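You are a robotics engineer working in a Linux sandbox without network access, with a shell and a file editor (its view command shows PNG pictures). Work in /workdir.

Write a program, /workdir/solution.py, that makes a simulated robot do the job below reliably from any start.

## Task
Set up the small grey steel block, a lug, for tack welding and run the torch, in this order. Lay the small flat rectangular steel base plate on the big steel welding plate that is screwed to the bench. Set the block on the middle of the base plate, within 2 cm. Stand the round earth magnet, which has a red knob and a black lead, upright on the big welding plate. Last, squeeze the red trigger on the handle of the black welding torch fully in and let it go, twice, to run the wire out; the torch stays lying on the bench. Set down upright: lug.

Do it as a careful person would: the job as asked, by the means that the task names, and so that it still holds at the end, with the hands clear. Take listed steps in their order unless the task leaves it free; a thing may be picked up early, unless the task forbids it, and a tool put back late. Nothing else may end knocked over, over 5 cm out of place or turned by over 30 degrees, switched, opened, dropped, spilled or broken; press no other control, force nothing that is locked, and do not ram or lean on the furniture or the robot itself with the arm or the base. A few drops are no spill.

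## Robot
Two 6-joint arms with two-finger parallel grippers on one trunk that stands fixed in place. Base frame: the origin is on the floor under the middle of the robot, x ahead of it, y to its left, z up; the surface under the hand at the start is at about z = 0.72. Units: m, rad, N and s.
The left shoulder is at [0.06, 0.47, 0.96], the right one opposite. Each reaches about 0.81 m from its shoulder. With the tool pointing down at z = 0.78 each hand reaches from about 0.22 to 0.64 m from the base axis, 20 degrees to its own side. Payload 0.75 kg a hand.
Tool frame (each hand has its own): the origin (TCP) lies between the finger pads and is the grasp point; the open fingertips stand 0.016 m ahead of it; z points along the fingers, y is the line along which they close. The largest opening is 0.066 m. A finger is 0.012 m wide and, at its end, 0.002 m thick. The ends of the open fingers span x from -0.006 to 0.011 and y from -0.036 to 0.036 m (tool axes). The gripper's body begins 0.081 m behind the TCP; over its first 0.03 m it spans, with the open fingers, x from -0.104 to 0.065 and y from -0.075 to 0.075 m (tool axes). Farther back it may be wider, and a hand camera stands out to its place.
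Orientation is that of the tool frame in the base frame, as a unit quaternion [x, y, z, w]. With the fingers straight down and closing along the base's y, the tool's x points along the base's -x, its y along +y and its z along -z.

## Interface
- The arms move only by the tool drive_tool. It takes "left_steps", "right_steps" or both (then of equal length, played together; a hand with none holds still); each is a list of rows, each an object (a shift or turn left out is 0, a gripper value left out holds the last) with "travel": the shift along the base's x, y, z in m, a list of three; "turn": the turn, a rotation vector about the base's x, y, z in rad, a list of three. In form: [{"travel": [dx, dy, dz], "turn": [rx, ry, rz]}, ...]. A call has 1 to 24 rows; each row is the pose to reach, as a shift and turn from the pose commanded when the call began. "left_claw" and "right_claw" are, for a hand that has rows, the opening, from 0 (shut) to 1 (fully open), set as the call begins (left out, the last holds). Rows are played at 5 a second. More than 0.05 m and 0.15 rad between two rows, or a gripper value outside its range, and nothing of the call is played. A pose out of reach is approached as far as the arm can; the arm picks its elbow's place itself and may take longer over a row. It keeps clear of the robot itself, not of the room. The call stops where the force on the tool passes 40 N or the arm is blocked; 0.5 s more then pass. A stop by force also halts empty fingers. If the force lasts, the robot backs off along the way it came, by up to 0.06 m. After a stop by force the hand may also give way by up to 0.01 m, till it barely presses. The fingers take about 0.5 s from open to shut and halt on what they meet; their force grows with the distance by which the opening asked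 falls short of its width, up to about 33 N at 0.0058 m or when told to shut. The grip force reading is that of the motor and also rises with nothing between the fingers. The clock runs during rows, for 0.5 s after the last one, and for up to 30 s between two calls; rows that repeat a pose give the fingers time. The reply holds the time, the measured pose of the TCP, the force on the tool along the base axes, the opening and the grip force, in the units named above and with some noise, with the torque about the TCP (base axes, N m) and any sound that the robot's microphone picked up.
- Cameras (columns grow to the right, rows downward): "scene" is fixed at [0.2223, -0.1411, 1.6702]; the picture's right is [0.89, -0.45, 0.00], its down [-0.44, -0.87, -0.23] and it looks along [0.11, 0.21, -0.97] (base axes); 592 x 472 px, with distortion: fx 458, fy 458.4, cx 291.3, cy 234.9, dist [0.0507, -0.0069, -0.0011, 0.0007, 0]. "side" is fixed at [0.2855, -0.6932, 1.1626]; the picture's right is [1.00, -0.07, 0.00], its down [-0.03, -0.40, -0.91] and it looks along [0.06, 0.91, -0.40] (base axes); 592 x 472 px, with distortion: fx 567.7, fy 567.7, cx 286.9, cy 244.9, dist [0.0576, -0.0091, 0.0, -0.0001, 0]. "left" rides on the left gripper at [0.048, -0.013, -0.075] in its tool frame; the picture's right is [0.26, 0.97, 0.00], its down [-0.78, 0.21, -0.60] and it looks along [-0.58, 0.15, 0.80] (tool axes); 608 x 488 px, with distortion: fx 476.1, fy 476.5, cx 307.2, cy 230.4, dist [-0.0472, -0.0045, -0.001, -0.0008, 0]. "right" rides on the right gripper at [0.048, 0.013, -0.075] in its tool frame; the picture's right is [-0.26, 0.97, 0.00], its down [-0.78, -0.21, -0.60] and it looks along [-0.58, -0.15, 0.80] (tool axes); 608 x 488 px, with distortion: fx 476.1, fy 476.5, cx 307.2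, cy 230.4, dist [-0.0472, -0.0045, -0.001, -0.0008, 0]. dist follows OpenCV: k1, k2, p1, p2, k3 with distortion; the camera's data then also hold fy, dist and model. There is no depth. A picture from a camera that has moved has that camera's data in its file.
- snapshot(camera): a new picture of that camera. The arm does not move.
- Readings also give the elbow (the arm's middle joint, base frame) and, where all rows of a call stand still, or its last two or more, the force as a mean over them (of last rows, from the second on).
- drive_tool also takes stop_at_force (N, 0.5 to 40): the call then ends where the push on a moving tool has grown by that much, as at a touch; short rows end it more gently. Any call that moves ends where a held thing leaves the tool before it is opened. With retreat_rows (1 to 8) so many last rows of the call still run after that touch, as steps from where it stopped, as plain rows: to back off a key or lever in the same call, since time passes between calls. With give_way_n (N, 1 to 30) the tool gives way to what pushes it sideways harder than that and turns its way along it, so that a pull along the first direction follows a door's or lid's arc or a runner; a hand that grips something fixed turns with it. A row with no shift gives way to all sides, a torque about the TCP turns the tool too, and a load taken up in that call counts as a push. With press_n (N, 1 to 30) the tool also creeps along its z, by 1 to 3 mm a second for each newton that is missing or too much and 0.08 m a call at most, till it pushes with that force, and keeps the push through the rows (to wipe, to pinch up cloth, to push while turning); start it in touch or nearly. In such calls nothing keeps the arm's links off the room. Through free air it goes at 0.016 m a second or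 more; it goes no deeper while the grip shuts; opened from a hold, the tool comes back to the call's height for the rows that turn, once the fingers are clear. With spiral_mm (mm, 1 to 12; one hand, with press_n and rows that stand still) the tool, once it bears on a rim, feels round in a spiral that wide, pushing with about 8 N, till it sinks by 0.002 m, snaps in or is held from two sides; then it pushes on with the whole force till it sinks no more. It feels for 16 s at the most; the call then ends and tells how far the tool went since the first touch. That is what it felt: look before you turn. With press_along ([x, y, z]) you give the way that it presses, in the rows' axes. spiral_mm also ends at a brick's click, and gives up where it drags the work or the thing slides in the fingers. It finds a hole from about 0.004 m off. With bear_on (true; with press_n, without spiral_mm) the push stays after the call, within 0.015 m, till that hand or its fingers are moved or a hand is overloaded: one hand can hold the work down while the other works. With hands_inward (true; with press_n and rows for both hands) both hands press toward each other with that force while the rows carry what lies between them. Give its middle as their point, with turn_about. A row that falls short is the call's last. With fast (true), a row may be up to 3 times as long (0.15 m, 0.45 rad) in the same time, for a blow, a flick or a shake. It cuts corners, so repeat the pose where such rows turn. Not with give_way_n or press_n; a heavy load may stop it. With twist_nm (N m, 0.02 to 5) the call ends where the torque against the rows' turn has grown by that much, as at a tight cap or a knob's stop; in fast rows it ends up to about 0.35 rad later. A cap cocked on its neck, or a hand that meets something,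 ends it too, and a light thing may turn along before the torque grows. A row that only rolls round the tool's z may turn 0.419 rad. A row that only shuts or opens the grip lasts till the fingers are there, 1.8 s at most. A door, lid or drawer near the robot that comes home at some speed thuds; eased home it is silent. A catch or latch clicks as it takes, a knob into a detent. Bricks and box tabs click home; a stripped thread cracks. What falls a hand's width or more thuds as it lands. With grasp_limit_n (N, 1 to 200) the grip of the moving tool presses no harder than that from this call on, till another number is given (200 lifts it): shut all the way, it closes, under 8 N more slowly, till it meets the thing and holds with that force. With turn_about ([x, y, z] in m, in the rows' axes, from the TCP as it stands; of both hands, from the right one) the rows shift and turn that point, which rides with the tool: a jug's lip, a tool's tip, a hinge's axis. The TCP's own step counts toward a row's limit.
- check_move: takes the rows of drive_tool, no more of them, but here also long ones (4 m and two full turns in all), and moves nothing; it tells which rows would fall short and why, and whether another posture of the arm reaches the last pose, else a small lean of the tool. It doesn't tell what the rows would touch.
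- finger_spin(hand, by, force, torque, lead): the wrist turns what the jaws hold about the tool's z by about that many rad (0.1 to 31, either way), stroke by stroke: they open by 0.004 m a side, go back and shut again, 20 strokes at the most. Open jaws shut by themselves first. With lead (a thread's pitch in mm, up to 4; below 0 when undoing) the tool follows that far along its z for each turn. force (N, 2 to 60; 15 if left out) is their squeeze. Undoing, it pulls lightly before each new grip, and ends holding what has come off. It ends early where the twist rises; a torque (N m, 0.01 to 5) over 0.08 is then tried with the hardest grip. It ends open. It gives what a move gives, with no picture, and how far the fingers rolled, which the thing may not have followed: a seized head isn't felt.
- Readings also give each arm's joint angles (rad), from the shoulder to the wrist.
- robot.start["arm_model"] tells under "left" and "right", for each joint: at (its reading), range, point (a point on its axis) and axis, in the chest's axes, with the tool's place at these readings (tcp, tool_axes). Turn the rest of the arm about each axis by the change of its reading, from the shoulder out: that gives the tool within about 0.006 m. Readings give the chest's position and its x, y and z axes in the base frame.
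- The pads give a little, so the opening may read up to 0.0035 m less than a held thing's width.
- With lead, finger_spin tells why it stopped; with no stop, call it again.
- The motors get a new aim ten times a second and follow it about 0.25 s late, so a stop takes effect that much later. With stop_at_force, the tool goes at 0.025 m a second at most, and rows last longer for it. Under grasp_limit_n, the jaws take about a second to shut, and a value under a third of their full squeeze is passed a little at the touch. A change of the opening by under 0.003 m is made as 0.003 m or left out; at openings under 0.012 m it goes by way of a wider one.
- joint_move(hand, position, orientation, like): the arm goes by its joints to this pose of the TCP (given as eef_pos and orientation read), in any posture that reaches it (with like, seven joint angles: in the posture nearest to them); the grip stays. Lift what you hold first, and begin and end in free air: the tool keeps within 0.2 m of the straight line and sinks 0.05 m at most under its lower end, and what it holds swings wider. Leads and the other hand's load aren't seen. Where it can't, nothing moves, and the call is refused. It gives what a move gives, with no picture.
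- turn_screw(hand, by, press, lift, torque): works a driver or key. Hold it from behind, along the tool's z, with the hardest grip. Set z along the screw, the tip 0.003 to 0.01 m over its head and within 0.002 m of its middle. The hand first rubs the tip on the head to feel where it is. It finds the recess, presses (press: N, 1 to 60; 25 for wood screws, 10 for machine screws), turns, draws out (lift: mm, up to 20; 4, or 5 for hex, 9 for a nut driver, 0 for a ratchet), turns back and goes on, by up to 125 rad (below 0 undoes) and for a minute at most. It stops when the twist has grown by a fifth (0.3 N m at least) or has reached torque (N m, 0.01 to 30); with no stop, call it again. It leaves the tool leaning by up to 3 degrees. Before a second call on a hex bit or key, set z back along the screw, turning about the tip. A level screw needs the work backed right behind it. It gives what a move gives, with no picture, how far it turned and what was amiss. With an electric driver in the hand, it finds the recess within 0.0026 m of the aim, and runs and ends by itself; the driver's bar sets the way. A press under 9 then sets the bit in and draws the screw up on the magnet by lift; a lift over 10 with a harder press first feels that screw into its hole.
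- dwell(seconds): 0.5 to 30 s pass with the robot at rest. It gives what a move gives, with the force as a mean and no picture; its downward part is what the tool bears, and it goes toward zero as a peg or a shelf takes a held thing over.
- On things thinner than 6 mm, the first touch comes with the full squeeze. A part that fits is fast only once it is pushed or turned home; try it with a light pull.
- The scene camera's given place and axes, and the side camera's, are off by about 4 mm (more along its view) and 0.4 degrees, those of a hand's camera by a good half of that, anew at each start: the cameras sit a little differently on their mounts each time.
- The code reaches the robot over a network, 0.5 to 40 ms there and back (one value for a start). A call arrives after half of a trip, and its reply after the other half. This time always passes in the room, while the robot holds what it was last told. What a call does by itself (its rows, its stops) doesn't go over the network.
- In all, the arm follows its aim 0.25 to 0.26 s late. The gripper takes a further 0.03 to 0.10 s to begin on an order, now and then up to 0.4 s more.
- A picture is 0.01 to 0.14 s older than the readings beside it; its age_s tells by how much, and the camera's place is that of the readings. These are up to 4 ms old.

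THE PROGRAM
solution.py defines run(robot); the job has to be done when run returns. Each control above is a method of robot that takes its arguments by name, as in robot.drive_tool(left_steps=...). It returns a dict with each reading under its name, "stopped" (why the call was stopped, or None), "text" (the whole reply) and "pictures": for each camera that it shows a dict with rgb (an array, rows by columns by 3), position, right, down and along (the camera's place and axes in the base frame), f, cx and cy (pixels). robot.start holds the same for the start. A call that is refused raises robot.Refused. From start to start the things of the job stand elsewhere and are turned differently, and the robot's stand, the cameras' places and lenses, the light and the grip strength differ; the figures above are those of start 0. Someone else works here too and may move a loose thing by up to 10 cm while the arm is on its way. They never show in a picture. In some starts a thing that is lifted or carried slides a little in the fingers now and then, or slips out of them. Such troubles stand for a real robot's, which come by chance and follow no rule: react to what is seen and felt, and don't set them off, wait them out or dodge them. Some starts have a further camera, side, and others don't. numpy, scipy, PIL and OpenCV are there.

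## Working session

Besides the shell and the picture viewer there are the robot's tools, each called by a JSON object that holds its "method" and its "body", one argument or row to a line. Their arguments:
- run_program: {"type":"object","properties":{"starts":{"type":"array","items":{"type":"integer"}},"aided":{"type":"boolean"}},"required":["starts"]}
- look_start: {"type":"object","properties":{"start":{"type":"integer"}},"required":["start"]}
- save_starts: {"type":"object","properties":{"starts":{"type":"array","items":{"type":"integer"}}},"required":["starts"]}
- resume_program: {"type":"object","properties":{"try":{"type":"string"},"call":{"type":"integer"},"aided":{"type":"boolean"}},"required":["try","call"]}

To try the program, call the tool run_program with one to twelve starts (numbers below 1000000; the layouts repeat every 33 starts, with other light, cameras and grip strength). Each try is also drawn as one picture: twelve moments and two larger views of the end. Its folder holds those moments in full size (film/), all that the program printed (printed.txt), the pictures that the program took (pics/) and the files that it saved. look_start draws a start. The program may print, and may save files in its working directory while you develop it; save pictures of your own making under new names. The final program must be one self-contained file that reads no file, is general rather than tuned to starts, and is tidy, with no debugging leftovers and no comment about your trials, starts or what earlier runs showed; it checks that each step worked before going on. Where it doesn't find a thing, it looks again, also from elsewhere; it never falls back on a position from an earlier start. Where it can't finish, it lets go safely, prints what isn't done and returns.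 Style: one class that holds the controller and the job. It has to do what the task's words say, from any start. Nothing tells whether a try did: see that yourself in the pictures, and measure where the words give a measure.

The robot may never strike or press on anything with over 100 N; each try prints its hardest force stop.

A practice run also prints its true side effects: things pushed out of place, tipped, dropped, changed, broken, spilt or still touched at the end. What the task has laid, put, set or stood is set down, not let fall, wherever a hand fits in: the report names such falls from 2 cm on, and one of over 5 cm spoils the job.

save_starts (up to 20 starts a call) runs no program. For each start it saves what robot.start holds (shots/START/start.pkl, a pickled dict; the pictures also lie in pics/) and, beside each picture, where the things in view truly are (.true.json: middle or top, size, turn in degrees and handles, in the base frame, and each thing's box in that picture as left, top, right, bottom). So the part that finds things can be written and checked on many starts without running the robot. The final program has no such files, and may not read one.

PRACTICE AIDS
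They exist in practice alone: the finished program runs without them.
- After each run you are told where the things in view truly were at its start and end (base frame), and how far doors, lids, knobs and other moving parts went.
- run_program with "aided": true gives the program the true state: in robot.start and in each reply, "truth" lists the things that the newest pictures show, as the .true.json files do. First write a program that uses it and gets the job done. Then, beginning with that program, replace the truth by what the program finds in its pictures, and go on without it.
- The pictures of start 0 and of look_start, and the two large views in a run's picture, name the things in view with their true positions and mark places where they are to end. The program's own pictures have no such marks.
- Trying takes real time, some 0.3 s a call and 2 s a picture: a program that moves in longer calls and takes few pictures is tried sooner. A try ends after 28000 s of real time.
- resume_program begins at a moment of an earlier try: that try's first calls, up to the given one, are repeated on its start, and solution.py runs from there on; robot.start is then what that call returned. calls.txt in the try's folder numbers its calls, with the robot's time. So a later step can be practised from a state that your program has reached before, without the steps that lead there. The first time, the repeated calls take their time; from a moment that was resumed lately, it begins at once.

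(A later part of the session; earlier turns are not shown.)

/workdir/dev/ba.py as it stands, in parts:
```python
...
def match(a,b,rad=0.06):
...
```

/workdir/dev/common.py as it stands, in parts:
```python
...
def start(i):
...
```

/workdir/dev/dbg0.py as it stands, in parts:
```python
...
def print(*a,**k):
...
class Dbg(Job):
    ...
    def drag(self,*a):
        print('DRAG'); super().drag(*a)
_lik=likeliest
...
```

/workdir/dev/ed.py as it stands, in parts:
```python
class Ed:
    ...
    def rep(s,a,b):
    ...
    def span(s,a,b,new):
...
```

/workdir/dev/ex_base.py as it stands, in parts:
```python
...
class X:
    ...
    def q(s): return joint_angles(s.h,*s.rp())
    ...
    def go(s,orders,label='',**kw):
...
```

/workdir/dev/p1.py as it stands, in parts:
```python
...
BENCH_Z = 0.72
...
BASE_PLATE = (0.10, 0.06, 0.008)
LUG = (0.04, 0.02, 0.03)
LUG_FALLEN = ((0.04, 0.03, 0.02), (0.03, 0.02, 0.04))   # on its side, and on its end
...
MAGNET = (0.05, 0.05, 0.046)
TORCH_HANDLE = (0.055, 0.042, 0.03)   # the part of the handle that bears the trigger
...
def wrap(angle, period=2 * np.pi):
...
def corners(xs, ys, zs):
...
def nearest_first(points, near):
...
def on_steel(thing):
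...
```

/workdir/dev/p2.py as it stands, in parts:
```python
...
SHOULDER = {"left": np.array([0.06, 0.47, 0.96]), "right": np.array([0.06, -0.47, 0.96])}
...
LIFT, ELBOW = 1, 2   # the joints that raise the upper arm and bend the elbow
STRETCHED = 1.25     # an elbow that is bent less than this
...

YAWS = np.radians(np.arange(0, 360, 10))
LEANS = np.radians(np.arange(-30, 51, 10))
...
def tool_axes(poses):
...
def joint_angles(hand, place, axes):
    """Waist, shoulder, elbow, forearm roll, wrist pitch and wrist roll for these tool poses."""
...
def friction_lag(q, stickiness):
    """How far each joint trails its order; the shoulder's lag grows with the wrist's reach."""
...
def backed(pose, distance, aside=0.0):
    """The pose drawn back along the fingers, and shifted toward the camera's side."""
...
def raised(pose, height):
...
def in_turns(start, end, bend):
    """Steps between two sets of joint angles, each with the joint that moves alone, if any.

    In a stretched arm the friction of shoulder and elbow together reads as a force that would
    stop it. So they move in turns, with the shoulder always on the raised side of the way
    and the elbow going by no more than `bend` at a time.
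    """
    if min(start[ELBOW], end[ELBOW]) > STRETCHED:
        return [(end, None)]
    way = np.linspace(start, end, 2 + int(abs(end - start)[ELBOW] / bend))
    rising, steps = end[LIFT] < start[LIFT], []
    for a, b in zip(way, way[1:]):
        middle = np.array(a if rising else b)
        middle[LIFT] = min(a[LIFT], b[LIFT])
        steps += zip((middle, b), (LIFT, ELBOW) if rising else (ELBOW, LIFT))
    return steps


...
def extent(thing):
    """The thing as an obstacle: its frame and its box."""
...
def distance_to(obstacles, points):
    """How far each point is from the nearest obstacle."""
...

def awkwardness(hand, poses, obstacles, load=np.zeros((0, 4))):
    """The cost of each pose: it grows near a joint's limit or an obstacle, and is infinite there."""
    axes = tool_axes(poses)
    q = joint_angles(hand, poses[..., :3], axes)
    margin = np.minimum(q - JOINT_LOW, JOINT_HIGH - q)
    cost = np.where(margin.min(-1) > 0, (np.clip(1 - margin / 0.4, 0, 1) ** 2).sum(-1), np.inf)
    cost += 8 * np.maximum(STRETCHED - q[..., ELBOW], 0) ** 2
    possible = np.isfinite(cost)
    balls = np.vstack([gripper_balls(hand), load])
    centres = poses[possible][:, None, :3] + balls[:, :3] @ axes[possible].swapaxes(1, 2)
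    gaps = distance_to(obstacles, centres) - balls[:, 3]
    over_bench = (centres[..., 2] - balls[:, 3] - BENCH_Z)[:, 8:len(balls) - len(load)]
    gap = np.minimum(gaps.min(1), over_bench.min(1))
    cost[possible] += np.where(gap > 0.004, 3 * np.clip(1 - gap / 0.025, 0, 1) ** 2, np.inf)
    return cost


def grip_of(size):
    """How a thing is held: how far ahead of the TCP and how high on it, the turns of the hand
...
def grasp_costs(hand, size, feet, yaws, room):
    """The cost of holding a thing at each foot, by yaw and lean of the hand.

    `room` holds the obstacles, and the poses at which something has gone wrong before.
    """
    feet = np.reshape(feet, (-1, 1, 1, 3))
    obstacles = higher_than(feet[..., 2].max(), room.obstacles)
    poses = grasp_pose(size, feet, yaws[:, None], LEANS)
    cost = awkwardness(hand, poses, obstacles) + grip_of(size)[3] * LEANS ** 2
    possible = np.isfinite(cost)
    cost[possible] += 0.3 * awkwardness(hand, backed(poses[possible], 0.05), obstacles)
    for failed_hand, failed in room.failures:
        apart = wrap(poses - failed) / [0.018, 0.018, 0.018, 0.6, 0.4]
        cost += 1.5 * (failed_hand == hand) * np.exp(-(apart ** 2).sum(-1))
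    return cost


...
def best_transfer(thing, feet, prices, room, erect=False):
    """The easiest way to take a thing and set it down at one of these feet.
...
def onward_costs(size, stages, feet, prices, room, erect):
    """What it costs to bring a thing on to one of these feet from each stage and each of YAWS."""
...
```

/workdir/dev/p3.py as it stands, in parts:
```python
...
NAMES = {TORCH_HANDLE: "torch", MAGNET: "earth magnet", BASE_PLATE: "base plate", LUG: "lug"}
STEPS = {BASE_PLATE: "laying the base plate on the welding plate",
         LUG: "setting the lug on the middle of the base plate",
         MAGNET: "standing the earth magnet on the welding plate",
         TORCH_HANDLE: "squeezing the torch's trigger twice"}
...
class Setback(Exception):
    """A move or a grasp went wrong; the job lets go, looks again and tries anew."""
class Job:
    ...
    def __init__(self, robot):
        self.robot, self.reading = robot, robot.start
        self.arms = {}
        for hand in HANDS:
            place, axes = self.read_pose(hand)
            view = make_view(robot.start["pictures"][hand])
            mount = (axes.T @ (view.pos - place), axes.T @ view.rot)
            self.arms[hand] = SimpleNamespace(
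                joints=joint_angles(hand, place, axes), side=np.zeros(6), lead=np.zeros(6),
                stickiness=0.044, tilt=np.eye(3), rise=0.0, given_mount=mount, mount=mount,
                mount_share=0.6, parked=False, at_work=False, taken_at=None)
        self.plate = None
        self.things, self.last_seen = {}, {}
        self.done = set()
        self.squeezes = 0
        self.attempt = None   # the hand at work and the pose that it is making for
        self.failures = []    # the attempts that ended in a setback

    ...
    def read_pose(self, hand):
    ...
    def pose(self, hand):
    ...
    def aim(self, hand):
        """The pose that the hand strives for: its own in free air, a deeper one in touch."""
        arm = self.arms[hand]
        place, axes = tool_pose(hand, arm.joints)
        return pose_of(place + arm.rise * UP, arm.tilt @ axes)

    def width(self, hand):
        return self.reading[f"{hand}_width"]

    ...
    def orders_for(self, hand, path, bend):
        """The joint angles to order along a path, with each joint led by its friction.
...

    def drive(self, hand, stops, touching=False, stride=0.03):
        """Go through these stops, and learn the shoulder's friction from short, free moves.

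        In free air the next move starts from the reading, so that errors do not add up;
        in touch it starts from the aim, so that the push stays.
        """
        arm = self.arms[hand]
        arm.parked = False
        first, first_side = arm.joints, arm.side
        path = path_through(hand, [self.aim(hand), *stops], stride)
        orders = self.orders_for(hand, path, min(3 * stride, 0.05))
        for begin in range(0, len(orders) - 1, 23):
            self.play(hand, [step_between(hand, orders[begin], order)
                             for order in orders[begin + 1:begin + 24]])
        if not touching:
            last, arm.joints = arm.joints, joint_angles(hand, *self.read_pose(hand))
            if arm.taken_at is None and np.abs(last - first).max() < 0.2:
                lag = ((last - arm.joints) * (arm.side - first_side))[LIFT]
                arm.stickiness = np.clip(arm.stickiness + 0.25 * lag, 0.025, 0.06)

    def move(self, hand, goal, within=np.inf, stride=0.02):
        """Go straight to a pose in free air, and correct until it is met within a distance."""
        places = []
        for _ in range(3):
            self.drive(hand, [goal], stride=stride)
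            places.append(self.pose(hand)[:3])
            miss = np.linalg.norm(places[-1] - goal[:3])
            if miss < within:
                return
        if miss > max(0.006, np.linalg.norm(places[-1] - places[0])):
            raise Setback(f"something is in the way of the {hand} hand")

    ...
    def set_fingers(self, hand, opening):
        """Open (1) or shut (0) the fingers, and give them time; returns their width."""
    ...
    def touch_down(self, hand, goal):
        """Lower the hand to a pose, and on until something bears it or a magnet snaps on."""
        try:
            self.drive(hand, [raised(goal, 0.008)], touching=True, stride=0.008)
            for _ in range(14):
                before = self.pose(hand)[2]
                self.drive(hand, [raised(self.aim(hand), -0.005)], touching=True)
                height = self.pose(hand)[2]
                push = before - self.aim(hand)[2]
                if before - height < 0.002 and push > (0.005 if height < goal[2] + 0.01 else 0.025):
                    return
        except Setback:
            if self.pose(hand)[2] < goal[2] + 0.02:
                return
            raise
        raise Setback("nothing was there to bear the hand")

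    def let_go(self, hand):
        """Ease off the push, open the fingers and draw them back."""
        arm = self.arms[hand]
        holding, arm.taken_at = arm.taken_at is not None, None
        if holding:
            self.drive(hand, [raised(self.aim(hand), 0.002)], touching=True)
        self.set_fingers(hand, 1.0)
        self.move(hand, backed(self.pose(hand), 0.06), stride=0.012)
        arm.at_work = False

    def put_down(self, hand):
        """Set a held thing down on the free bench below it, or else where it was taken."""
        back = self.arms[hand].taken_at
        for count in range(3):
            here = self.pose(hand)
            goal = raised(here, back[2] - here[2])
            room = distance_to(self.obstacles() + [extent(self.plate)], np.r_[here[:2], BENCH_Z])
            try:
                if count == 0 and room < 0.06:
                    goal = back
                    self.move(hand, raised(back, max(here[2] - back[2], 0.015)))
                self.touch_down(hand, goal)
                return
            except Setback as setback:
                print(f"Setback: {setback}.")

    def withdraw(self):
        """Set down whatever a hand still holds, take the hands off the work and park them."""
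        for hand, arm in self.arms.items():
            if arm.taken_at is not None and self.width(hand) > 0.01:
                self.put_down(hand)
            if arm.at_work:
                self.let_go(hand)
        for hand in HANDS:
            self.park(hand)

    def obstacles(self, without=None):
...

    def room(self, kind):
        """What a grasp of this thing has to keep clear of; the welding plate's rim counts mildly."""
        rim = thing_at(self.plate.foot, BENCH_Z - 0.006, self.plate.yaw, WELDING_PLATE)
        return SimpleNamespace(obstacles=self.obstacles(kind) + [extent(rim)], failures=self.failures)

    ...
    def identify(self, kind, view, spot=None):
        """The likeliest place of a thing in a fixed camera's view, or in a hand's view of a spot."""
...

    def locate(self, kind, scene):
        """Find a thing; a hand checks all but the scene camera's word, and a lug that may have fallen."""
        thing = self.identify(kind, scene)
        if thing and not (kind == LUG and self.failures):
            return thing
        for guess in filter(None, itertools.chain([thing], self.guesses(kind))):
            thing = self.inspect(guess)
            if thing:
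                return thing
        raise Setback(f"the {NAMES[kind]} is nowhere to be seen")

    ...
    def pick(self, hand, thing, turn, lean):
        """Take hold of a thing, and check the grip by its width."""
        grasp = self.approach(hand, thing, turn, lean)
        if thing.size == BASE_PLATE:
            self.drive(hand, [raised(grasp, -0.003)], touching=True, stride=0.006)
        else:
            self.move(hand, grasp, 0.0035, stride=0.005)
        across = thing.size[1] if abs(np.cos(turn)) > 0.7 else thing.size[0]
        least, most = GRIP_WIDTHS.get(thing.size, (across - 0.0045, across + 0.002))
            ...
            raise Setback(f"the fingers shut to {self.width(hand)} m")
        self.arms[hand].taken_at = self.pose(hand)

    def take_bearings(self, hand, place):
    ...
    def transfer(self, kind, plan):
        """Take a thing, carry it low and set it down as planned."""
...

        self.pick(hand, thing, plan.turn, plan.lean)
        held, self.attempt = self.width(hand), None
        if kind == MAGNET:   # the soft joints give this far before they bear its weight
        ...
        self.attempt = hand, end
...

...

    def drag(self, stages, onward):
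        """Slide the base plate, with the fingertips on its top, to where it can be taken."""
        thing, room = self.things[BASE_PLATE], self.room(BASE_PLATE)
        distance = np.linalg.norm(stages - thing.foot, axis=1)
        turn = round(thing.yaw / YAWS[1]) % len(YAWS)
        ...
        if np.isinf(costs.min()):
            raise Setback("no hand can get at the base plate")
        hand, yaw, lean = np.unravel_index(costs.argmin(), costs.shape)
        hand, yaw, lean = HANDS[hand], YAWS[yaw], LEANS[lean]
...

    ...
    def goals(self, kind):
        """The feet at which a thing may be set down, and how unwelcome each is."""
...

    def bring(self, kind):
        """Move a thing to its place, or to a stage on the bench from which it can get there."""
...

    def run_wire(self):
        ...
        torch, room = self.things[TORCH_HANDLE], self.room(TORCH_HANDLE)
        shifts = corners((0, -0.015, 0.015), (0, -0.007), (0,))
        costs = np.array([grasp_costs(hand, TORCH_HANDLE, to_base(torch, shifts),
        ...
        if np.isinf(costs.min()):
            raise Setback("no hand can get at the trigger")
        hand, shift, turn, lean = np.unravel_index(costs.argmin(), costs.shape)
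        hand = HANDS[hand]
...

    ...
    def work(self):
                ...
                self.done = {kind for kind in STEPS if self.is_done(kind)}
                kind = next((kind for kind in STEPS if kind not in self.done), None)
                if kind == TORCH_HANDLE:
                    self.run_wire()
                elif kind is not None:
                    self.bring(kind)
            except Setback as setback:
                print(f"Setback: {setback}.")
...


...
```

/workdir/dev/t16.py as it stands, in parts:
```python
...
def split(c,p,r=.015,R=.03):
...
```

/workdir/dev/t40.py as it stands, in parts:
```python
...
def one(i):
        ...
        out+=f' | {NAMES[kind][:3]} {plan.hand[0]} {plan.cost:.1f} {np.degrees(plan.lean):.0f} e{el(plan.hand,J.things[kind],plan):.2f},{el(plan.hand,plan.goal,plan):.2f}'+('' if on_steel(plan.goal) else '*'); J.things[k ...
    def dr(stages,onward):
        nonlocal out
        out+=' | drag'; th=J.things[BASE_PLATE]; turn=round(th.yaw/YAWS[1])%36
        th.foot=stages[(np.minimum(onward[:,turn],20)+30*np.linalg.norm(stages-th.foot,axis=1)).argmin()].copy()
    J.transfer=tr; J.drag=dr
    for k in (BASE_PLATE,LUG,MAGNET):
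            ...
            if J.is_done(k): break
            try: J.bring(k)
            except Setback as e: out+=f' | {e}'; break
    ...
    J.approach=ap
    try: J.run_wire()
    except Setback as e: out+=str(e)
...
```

```bash
cd /workdir/dev; cat > t45.py <<'E'
"""joint-level ordered change against error, short corrections"""
import re,glob,sys
exec(''.join(open('/workdir/dev/'+f).read() for f in ('p1.py','p1b.py','p2.py')))
for f in sorted(glob.glob(f'/workdir/runs/{sys.argv[1]}*/trace.txt')):
    prev={}; out=[]
    for l in open(f):
        m=re.match(r'  #(\d+) t([\d.]+) (\w) to \(([^)]*)\) (\S+) (\S+) err \[([^]]*)\] \[([^]]*)\] F\[([^]]*)\] w(\S+) (.*)',l)
        if not m: continue
        h='left' if m[3]=='l' else 'right'; g=np.r_[np.array(eval(m[4]))/1000,np.radians([float(m[5]),float(m[6])])]; e=np.r_[np.array(m[7].split(),float)/1000,np.radians(np.array(m[8].split(),float))]
        J=lambda p: joint_angles(h,p[:3],tool_axes(p)); q=J(g); r=J(g+e); p=prev.get(h); prev[h]=(g,r)
        if p is None or 'touch' in m[11]: continue
        d=(q-p[1])*1000; er=(r-q)*1000
        if np.linalg.norm(g[:3]-p[0][:3])<.002:
            out.append(f"{m[1]}{m[3]}{'L' if float(m[10])<64 else ''} e{q[2]:.1f} s{m[11].strip()} sh {d[1]:+.0f}>{er[1]:+.0f} el {d[2]:+.0f}>{er[2]:+.0f} wr {d[4]:+.0f}>{er[4]:+.0f}")
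    print(f.split('/')[3]); print('\n'.join('   '+o for o in out))
E
python t45.py 016
```

```text
016_start0
   81rL e0.7 s44 sh -8>+4 el -3>-22 wr +7>+9
   82rL e0.7 s44 sh -4>+24 el +22>-24 wr -9>+45
   172lL e1.2 s55 sh -8>-3 el +11>+5 wr +7>-1
016_start11
   35l e1.2 s45 sh +5>+4 el -5>-3 wr -1>+0
   89l e1.0 s47 sh -16>-0 el -31>-23 wr +22>+11
   95l e0.9 s47 sh -6>-1 el -18>-25 wr +14>+19
   206r e0.9 s47 sh +2>+2 el -2>-3 wr +2>-2
016_start12
   29r e1.5 s45 sh -1>-0 el +7>+3 wr -4>-1
   31r e1.5 s45 sh -0>+1 el -2>-8 wr -0>+7
   40rL e0.9 s45 sh +0>+0 el +21>+6 wr -0>-3
   119rL e1.2 s47 sh -6>-6 el +17>+5 wr +1>+4
016_start15
   69lL e1.3 s52 sh +6>+9 el +10>+1 wr -6>+2
   92l e0.9 s53 sh -2>+2 el -7>-16 wr +1>+2
   93l e0.9 s52 sh -2>-4 el +16>+9 wr -2>-2
   97l e0.8 s52 sh -2>+3 el -6>-22 wr +2>+10
   98l e0.8 s53 sh -3>+2 el +22>+7 wr -10>-9
   101l e0.8 s55 sh +5>+7 el -20>-9 wr +7>-0
   231rL e1.6 s44 sh +16>+4 el -34>-4 wr -8>-3
   265lL e1.3 s55 sh -4>-3 el -16>-18 wr +18>+18
   266lL e1.3 s55 sh +3>+6 el +18>+15 wr -18>-16
   305lL e1.4 s55 sh -5>-2 el -13>-13 wr +9>+10
   306lL e1.4 s55 sh +2>-4 el +13>+6 wr -10>-4
016_start21
   25l e1.4 s51 sh +4>+6 el -10>-7 wr +7>+3
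   27l e1.4 s47 sh -6>-4 el +8>-9 wr -4>+7
   28l e1.4 s46 sh +4>+0 el +9>+10 wr -7>-5
   29l e1.4 s47 sh -0>+3 el -10>-2 wr +5>-1
016_start28
   14r e1.7 s45 sh +1>+4 el -0>+1 wr +1>-4
```

```bash
cd /workdir/dev; cat > t46.py <<'E'
"""accumulated joint bias (sum of errors of free moves since the last stop)"""
import re,glob,sys
exec(''.join(open('/workdir/dev/'+f).read() for f in ('p1.py','p1b.py','p2.py')))
f=f'/workdir/runs/{sys.argv[1]}/trace.txt'; B={'l':np.zeros(6),'r':np.zeros(6)}; L=open(f).read().split('\n'); k=0
for i,l in enumerate(L):
    m=re.match(r'  #(\d+) t([\d.]+) (\w) to \(([^)]*)\) (\S+) (\S+) err \[([^]]*)\] \[([^]]*)\] F\[([^]]*)\] w(\S+) (.*)',l)
    if not m: continue
    h='left' if m[3]=='l' else 'right'; g=np.r_[np.array(eval(m[4]))/1000,np.radians([float(m[5]),float(m[6])])]; e=np.r_[np.array(m[7].split(),float)/1000,np.radians(np.array(m[8].split(),float))]
    J=lambda p: joint_angles(h,p[:3],tool_axes(p))
    if 'stopped' in L[i+1]: B[m[3]][:]=0; print('stop'); continue
    if 'touch' in m[11]: continue
    B[m[3]]+=J(g)-J(g+e); k+=1
    if k%3==0: print(m[1],m[3],f'e{J(g)[2]:.1f}',(B[m[3]]*1000).round().astype(int))
E
python t46.py 016_start21; python t46.py 016_start12 | tail -20
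```

```text
9 l e1.8 [ 12  17 -15 -26   8  26]
15 l e2.0 [  3  -5  15 -13 -25   8]
21 l e1.4 [  6   2 -21 -17   8   6]
27 l e1.4 [  8   4 -14 -27   5  17]
32 l e1.4 [  6   1 -23 -22  12   6]
44 l e1.2 [ 17  -4 -20 -13   7   8]
51 l e1.5 [  2  14 -29   9   2 -16]
57 l e2.0 [  4  31 -28 -12 -19  -3]
61 l e1.5 [  1  14 -37  15   8 -24]
72 l e2.0 [-18  15  -4  10 -45 -45]
85 l e1.0 [-16  -4 -20 -13 -44 -28]
92 l e0.9 [-11   5 -32 -18 -45 -23]
100 l e1.2 [-10  -5 -13  -8 -56 -28]
110 l e2.0 [ -27  -26   38  -10 -122  -52]
119 r e1.4 [-13  -1 -11  42 -10 -28]
124 r e1.4 [-10   6 -23  31  -2 -24]
135 l e1.5 [ -23  -17    6    0 -102  -36]
11 r e1.6 [ -6  -3 -23  -2  12  -5]
18 r e2.0 [ 12   5 -11  -2   6  12]
25 r e1.5 [  6  -7 -12   8 -31  27]
31 r e1.5 [  8  -9  -1   5 -42  31]
39 r e0.9 [  3 -34  13   0 -41  30]
52 r e2.0 [ 37   6  34  -1 -81  66]
71 r e1.2 [ 12  -6  30  58 -95  22]
76 r e1.2 [ 16   5   8  57 -84  19]
84 r e1.1 [  11  -21   36   32 -119   37]
100 r e1.2 [  31  -62  115   84 -232   22]
109 r e1.7 [  19  -42  106   98 -245    7]
114 r e1.7 [  22  -47  115   95 -247   13]
118 r e1.2 [  30  -80  134   73 -256   43]
130 r e2.0 [  43  -77  184   83 -348   42]
140 r e2.2 [  32  -52  183  116 -406    4]
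149 r e2.1 [  33  -60  183  108 -396    7]
160 r e2.0 [  52  -86  244  157 -522   20]
```

```bash
cd /workdir/dev; mkdir -p old4; cp p1.py p1b.py p2.py p3.py old4/; cat ed.py; cat > e7.py <<'E'
from ed import Ed
e=Ed('p2.py')
e.rep('''    and the elbow going by no more than `bend` at a time.
    """
    if min(start[ELBOW], end[ELBOW]) > STRETCHED:''','''    and the elbow going by no more than `bend` at a time. With no `bend` they move together.
    """
    if not bend or min(start[ELBOW], end[ELBOW]) > STRETCHED:''')
e.rep('''def awkwardness(hand, poses, obstacles, load=np.zeros((0, 4))):
    """The cost of each pose: it grows near a joint's limit or an obstacle, and is infinite there."""''',
'''def awkwardness(hand, poses, obstacles, load=np.zeros((0, 4)), least_gap=GAPS[0]):
    """The cost of each pose: it rises near a joint's limit or an obstacle, and is infinite there."""''')
e.rep('''np.where(gap > 0.004, 3 * np.clip(1 - gap / 0.025, 0, 1) ** 2, np.inf)''','''np.where(gap > least_gap, 3 * np.maximum(1 - gap / 0.025, 0) ** 2, np.inf)''')
e.rep('''YAWS = np.radians''','''GAPS = (0.004, -0.001, -0.006)   # to those boxes; the smaller ones use up their safety margin

YAWS = np.radians''')
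e.rep('''    `room` holds the obstacles, and the poses at which something has gone wrong before.''','''    `room` holds the obstacles, the gap to them, and the poses at which things have gone wrong.''')
e.rep('''    cost = awkwardness(hand, poses, obstacles) + grip_of(size)[3] * LEANS ** 2
    possible = np.isfinite(cost)
    cost[possible] += 0.3 * awkwardness(hand, backed(poses[possible], 0.05), obstacles)
''','''    cost = awkwardness(hand, poses, obstacles, least_gap=room.gap) + grip_of(size)[3] * LEANS ** 2
    possible = np.isfinite(cost)
    cost[possible] += 0.3 * awkwardness(hand, backed(poses[possible], 0.05), obstacles,
                                        least_gap=room.gap)
''')
e=Ed('p3.py')
e.rep("parked=False, at_work=False, taken_at=None)","parked=False, at_work=False, carrying=None)")
e.rep('''        arm = self.arms[hand]
        stickiness = arm.stickiness * (1 if arm.taken_at is None else 1.15)

        def order():
            return arm.joints + arm.lead * friction_lag(arm.joints, stickiness)
''','''        arm = self.arms[hand]

        def order():
            return arm.joints + arm.lead * friction_lag(arm.joints, arm.stickiness)
''')
e.rep("def drive(self, hand, stops, touching=False, stride=0.03):","def drive(self, hand, stops, touching=False, sliding=False, stride=0.03):")
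e.rep('''        in touch it starts from the aim, so that the push stays.
''','''        in touch it starts from the aim, so that the push stays. A slide keeps its height.
''')
e.rep("self.orders_for(hand, path, min(3 * stride, 0.05))","self.orders_for(hand, path, None if sliding else min(3 * stride, 0.05))")
e.rep('''        if not touching:
            last''','''        if not (touching or sliding):
            last''')
e.rep("if arm.taken_at is None and np.abs","if arm.carrying is None and np.abs")
e.rep("np.linalg.norm(places[-1] - places[0])):","np.linalg.norm(places[-1] - places[-2])):")
e.rep("holding, arm.taken_at = arm.taken_at is not None, None","holding, arm.carrying = arm.carrying is not None, None")
e.span('''    def put_down(self, hand):''','''    def withdraw(self):''','''    def put_down(self, hand):
        """Set a held thing down on the free bench below it, or at the nearer end of its way."""
        ends = self.arms[hand].carrying
        for count in range(3):
            here = self.pose(hand)
            goal = raised(here, ends[0][2] - here[2])
            room = distance_to(self.obstacles() + [extent(self.plate)], np.r_[here[:2], BENCH_Z])
            try:
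                if count < 2 and room < 0.06:
                    goal = min(ends, key=lambda end: np.linalg.norm(end[:2] - here[:2]))
                    if np.linalg.norm(goal[:2] - here[:2]) > 0.02:
                        self.drive(hand, [raised(goal, max(here[2] - goal[2], 0.035))])
                self.touch_down(hand, goal)
                return
            except Setback as setback:
                print(f"Setback: {setback}.")

''')
e.rep("if arm.taken_at is not None and self.width(hand) > 0.01:","if arm.carrying is not None and self.width(hand) > 0.01:")
e.rep('''    def room(self, kind):
        """What a grasp of this thing has to keep clear of; the welding plate's rim counts mildly."""''','''    def room(self, kind, gap):
        """What a grasp of this thing has to keep clear of; the big plate's rim counts mildly."""''')
e.rep("return SimpleNamespace(obstacles=self.obstacles(kind) + [extent(rim)], failures=self.failures)","""return SimpleNamespace(obstacles=self.obstacles(kind) + [extent(rim)], gap=gap,
                               failures=self.failures)""")
e.span('''    def locate(self, kind, scene):''','''        for guess in filter(None, itertools.chain([thing]''','''    def locate(self, kind, scene):
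        """Find a thing. The scene camera's word will do, save for a lug that has been handled."""
        thing, last = self.identify(kind, scene), self.last_seen.get(kind)
        if thing and not (kind == LUG and (self.failures or last and on_steel(last))):
            return thing
''')
e.rep('''        """Take hold of a thing, and check the grip by its width."""''','''        """Take hold of a thing and check the grip by its width; returns the hand's pose."""''')
e.rep('''        self.arms[hand].taken_at = self.pose(hand)
''','''        return self.pose(hand)
''')
e.span('''        self.pick(hand, thing, plan.turn, plan.lean)
        held''','''    def drag(self''','''        taken = self.pick(hand, thing, plan.turn, plan.lean)
        held, arm.carrying, self.attempt = self.width(hand), [taken], (hand, start)
        if kind == MAGNET and not self.bears_weight(hand):
            stages = self.stages(kind)[0]
            reach = np.linalg.norm(np.vstack([thing.foot, stages]) - SHOULDER[hand], axis=1)
            stage = nearest_first(stages[reach[1:] < reach[0] - 0.05], thing.foot)[0]
            self.slide(hand, taken, np.r_[stage - thing.foot, 0, 0])
            return
        self.move(hand, taken + up - start, 0.008, stride=0.01)
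        if bearings:
            place, arm.tilt, arm.rise = bearings
        arm.carrying, self.attempt = [taken, place], (hand, end)
        if self.width(hand) > held - 0.005:
            self.drive(hand, [raised(place, across[2] - end[2])], stride=0.02)
            self.move(hand, raised(place, 0.026), 0.012 if kind == MAGNET else 0.005)
        if self.width(hand) < held - 0.005:
            raise Setback(f"the {NAMES[kind]} has slipped from the fingers")
        self.touch_down(hand, place)
        self.things[kind] = goal
        self.let_go(hand)

    def bears_weight(self, hand):
        """Try to lift what the hand holds; at full stretch the arm may be too weak for it."""
        arm, taken = self.arms[hand], self.pose(hand)
        self.drive(hand, [raised(taken, 0.028)], touching=True, stride=0.01)
        if self.pose(hand)[2] < taken[2] + 0.004:
            return False
        arm.joints = joint_angles(hand, *self.read_pose(hand))
        return True

    def slide(self, hand, start, shift):
        """Slide what the hand holds along the surface, ease off the pull and let go."""
        self.drive(hand, [start, start + shift], sliding=True, stride=0.004)
        self.drive(hand, [self.pose(hand)], sliding=True)
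        self.arms[hand].carrying = None
        self.let_go(hand)

    def slide_magnet(self, plan):
        """Slide the magnet along the welding plate, to which it clings too hard to be lifted."""
        thing = self.things[MAGNET]
        shift = plan.goal.foot - thing.foot
        shift *= 1 + 0.015 / np.linalg.norm(shift)   # the soft joints give that far
        self.slide(plan.hand, self.pick(plan.hand, thing, plan.turn, plan.lean),
                   np.r_[shift, wrap(plan.goal.yaw - thing.yaw), 0])

''')
e.rep('''    def drag(self, stages, onward):
        """Slide the base plate, with the fingertips on its top, to where it can be taken."""
        thing, room = self.things[BASE_PLATE], self.room(BASE_PLATE)
''','''    def drag(self, stages, onward, room):
        """Slide the base plate, with the fingertips on its top, to where it can be taken."""
        thing = self.things[BASE_PLATE]
''')
e.rep('''            raise Setback("no hand can get at the base plate")
''','''            return False
''')
e.rep('''touching=True, stride=0.008)
        self.move(hand, raised(self.pose(hand), 0.03))
        self.let_go(hand)
''','''sliding=True, stride=0.008)
        self.move(hand, raised(self.pose(hand), 0.03))
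        self.let_go(hand)
        return True
''')
e.span('''    def bring(self, kind):''','''        shifts = corners((0, -0.015''','''    def bring(self, kind, room):
        """Move a thing to its place, or to a stage on the bench from which it can get there."""
        thing = self.things[kind]
        erect = thing.size in LUG_FALLEN
        feet, prices = self.goals(kind)
        prices = np.tile(prices[:, None], len(YAWS))
        plan = best_transfer(thing, feet, prices, room, erect)
        if kind == MAGNET and on_steel(thing) and np.isfinite(plan.cost):
            self.slide_magnet(plan)
            return True
        if plan.cost > 3:
            stages, detour = self.stages(kind)
            onward = onward_costs(thing.size, stages, feet, prices, room, erect) + detour[:, None]
            plan = min(plan, best_transfer(thing, stages, onward, room), key=lambda p: p.cost)
        if np.isinf(plan.cost):
            return kind == BASE_PLATE and self.drag(stages, onward, room)
        self.transfer(kind, plan)
        return True

    def run_wire(self, room):
        """Squeeze the trigger against the handle until it has been fully in twice."""
        torch = self.things[TORCH_HANDLE]
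''')
e.rep('''            raise Setback("no hand can get at the trigger")
''','''            return False
''')
e.rep('''            self.set_fingers(hand, 1.0)
        self.let_go(hand)

''','''            self.set_fingers(hand, 1.0)
        self.let_go(hand)
        return True

    def do_step(self, kind):
        """Work on a step with as wide a gap to the obstacles as lets a hand get at the thing."""
        for gap in GAPS:
            room = self.room(kind, gap)
            if self.run_wire(room) if kind == TORCH_HANDLE else self.bring(kind, room):
                return
        raise Setback(f"no hand can get at the {NAMES[kind]}")

''')
e.rep('''                kind = next((kind for kind in STEPS if kind not in self.done), None)
                if kind == TORCH_HANDLE:
                    self.run_wire()
                elif kind is not None:
                    self.bring(kind)
''','''                if len(self.done) < len(STEPS):
                    self.do_step(next(kind for kind in STEPS if kind not in self.done))
''')
E
python e7.py; grep -n taken_at p3.py dbg0.py
```

```text
class Ed:
    def __init__(s,f): s.f=f; s.s=open(f).read()
    def rep(s,a,b):
        assert s.s.count(a)==1,(s.s.count(a),a); s.s=s.s.replace(a,b); s.save()
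    def span(s,a,b,new):
        i=s.s.index(a); j=s.s.index(b,i); s.s=s.s[:i]+new+s.s[j:]; s.save()
    def save(s): open(s.f,'w').write(s.s)
```

```bash
cd /workdir/dev; cat > e8.py <<'E'
from ed import Ed
e=Ed('p3.py')
e.span('''            stages = self.stages(kind)[0]
            reach''','''            return
        self.move(hand, taken + up''','''            self.draw_in(hand, taken)
''')
e.rep('''    def slide_magnet(self, plan):''','''    def draw_in(self, hand, taken):
        """Slide the magnet over the bench to a free place that is nearer to the shoulder."""
        foot, stages = self.things[MAGNET].foot, self.stages(MAGNET)[0]
        gain = np.linalg.norm(foot - SHOULDER[hand]) - np.linalg.norm(stages - SHOULDER[hand], axis=1)
        costs = np.linalg.norm(stages - foot, axis=1) - 3 * np.minimum(gain, 0.055)
        self.slide(hand, taken, np.r_[stages[costs.argmin()] - foot, 0, 0])

    def slide_magnet(self, plan):''')
e=Ed('dbg0.py')
e.rep("print('DRAG'); super().drag(*a)","print('DRAG'); return super().drag(*a)\n    def slide(self,hand,start,shift):\n        print('PLAN slide',hand,shift*1000); super().slide(hand,start,shift)")
e=Ed('t40.py')
e.rep("def dr(stages,onward):","def dr(stages,onward,room):")
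e.rep(".argmin()].copy()\n",".argmin()].copy(); return True\n")
e.rep("try: J.bring(k)","try: J.do_step(k)")
e.rep("try: J.run_wire()","try: J.do_step(TORCH_HANDLE)")
E
python e8.py; cat p1.py p1b.py p2.py p3.py dbg0.py > ../solution.py; python -m pyflakes ../solution.py; python t40.py | cut -c1-150 | head -40
```

```text
  0  0s | bas l u42 b0 d30 | lug l u50 b0 d30 | ear r u42 b5 d30
  1  0s | bas l u42 b0 d30 | lug l u50 b0 d30 | ear l u42 b5 d30
  2  0s | bas l u57 b0 d30 | lug l u50 b0 d30 | ear r u45 b5 d30 | ear l u42 b0 d30
  3  0s | bas r u30 b0 d30 | bas l u42 b0 d30 | lug l u50 b0 d30 | ear l u42 b5 d30
  4  0s | bas r u30 b0 d30 | bas l u42 b0 d30 | lug l u50 b0 d30 | ear r u42 b0 d30
  5  0s | bas l u42 b0 d30 | lug l u50 b0 d30 | ear l u42 b5 d30
  6  0s | bas l u42 b0 d30 | lug l u50 b0 d30 | ear l u42 b9 d30
  7  0s | bas l u42 b0 d30 | lug l u50 b0 d30 | ear r u42 b5 d30
  8  0s | bas r u30 b0 d30 | bas l u42 b0 d30 | lug l u50 b0 d30 | ear r u42 b5 d30
  9  0s | bas l u57 b0 d30 | lug l u50 b0 d30 | ear r u42 b0 d30
 10  0s | bas l u42 b5 d30 | lug l u50 b0 d30 | ear l u42 b9 d30
 11  0s | drag | bas l u42 b0 d30 | lug l u50 b0 d30 | ear r u42 b0 d30
 12  0s | bas r u42 b0 d30 | lug r u50 b0 d30 | ear r u42 b0 d30
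 13  0s | bas r u30 b0 d30 | bas l u42 b0 d30 | lug l u50 b0 d30 | ear l u42 b5 d30
 14  0s | bas l u42 b0 d30 | lug l u50 b0 d30 | ear r u30 b5 d30 | ear l u42 b0 d30
 15  0s | bas l u42 b0 d30 | lug l u50 b0 d30 | ear l u42 b9 d30
 16  0s | bas l u42 b0 d30 | lug l u50 b0 d30 | ear r u30 b0 d30 | ear l u42 b0 d30
 17  0s | bas r u30 b0 d30 | bas l u42 b0 d30 | lug l u50 b0 d30 | ear r u42 b0 d30
 18  0s | bas r u30 b0 d30 | bas l u57 b0 d30 | lug l u50 b0 d30 | ear r u42 b0 d30
 19  0s | bas l u42 b0 d30 | lug l u50 b0 d30 | ear r u42 b0 d30
 20  0s | bas l u42 b0 d30 | lug l u50 b0 d30 | ear r u45 b5 d30 | ear l u42 b0 d30
 21  0s | bas l u42 b0 d30 | lug l u50 b0 d30 | ear l u42 b0 d30
 22  0s | drag | bas l u42 b0 d30 | lug l u50 b0 d30 | ear r u42 b5 d30
 23  0s | bas r u30 b0 d30 | bas l u42 b0 d30 | lug l u50 b0 d30 | ear r u42 b5 d30
 24  0s | bas l u42 b0 d30 | lug l u50 b0 d30 | ear l u42 b5 d30
 25  0s | bas l u42 b0 d30 | lug l u50 b0 d30 | ear r u42 b0 d30
 26  0s | bas r u30 b0 d30 | bas l u42 b0 d30 | lug l u50 b0 d30 | ear r u42 b0 d30
 27  0s | bas l u42 b0 d30 | lug l u50 b0 d30 | ear r u42 b0 d30
 28  0s | bas r u42 b0 d30 | lug r u50 b5 d30 | ear r u42 b0 d30
 29  0s | drag | bas l u42 b0 d30 | lug l u50 b0 d30 | ear l u42 b5 d30
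 30  0s | drag | bas l u42 b9 d30 | lug l u50 b0 d30 | ear r u42 b0 d30
 31  0s | bas l u42 b0 d30 | lug l u50 b0 d30 | ear r u45 b5 d30 | ear l u42 b0 d30
 32  0s | bas l u42 b0 d30 | lug l u50 b0 d30 | ear r u42 b0 d30
python3.13: No module named pyflakes
```

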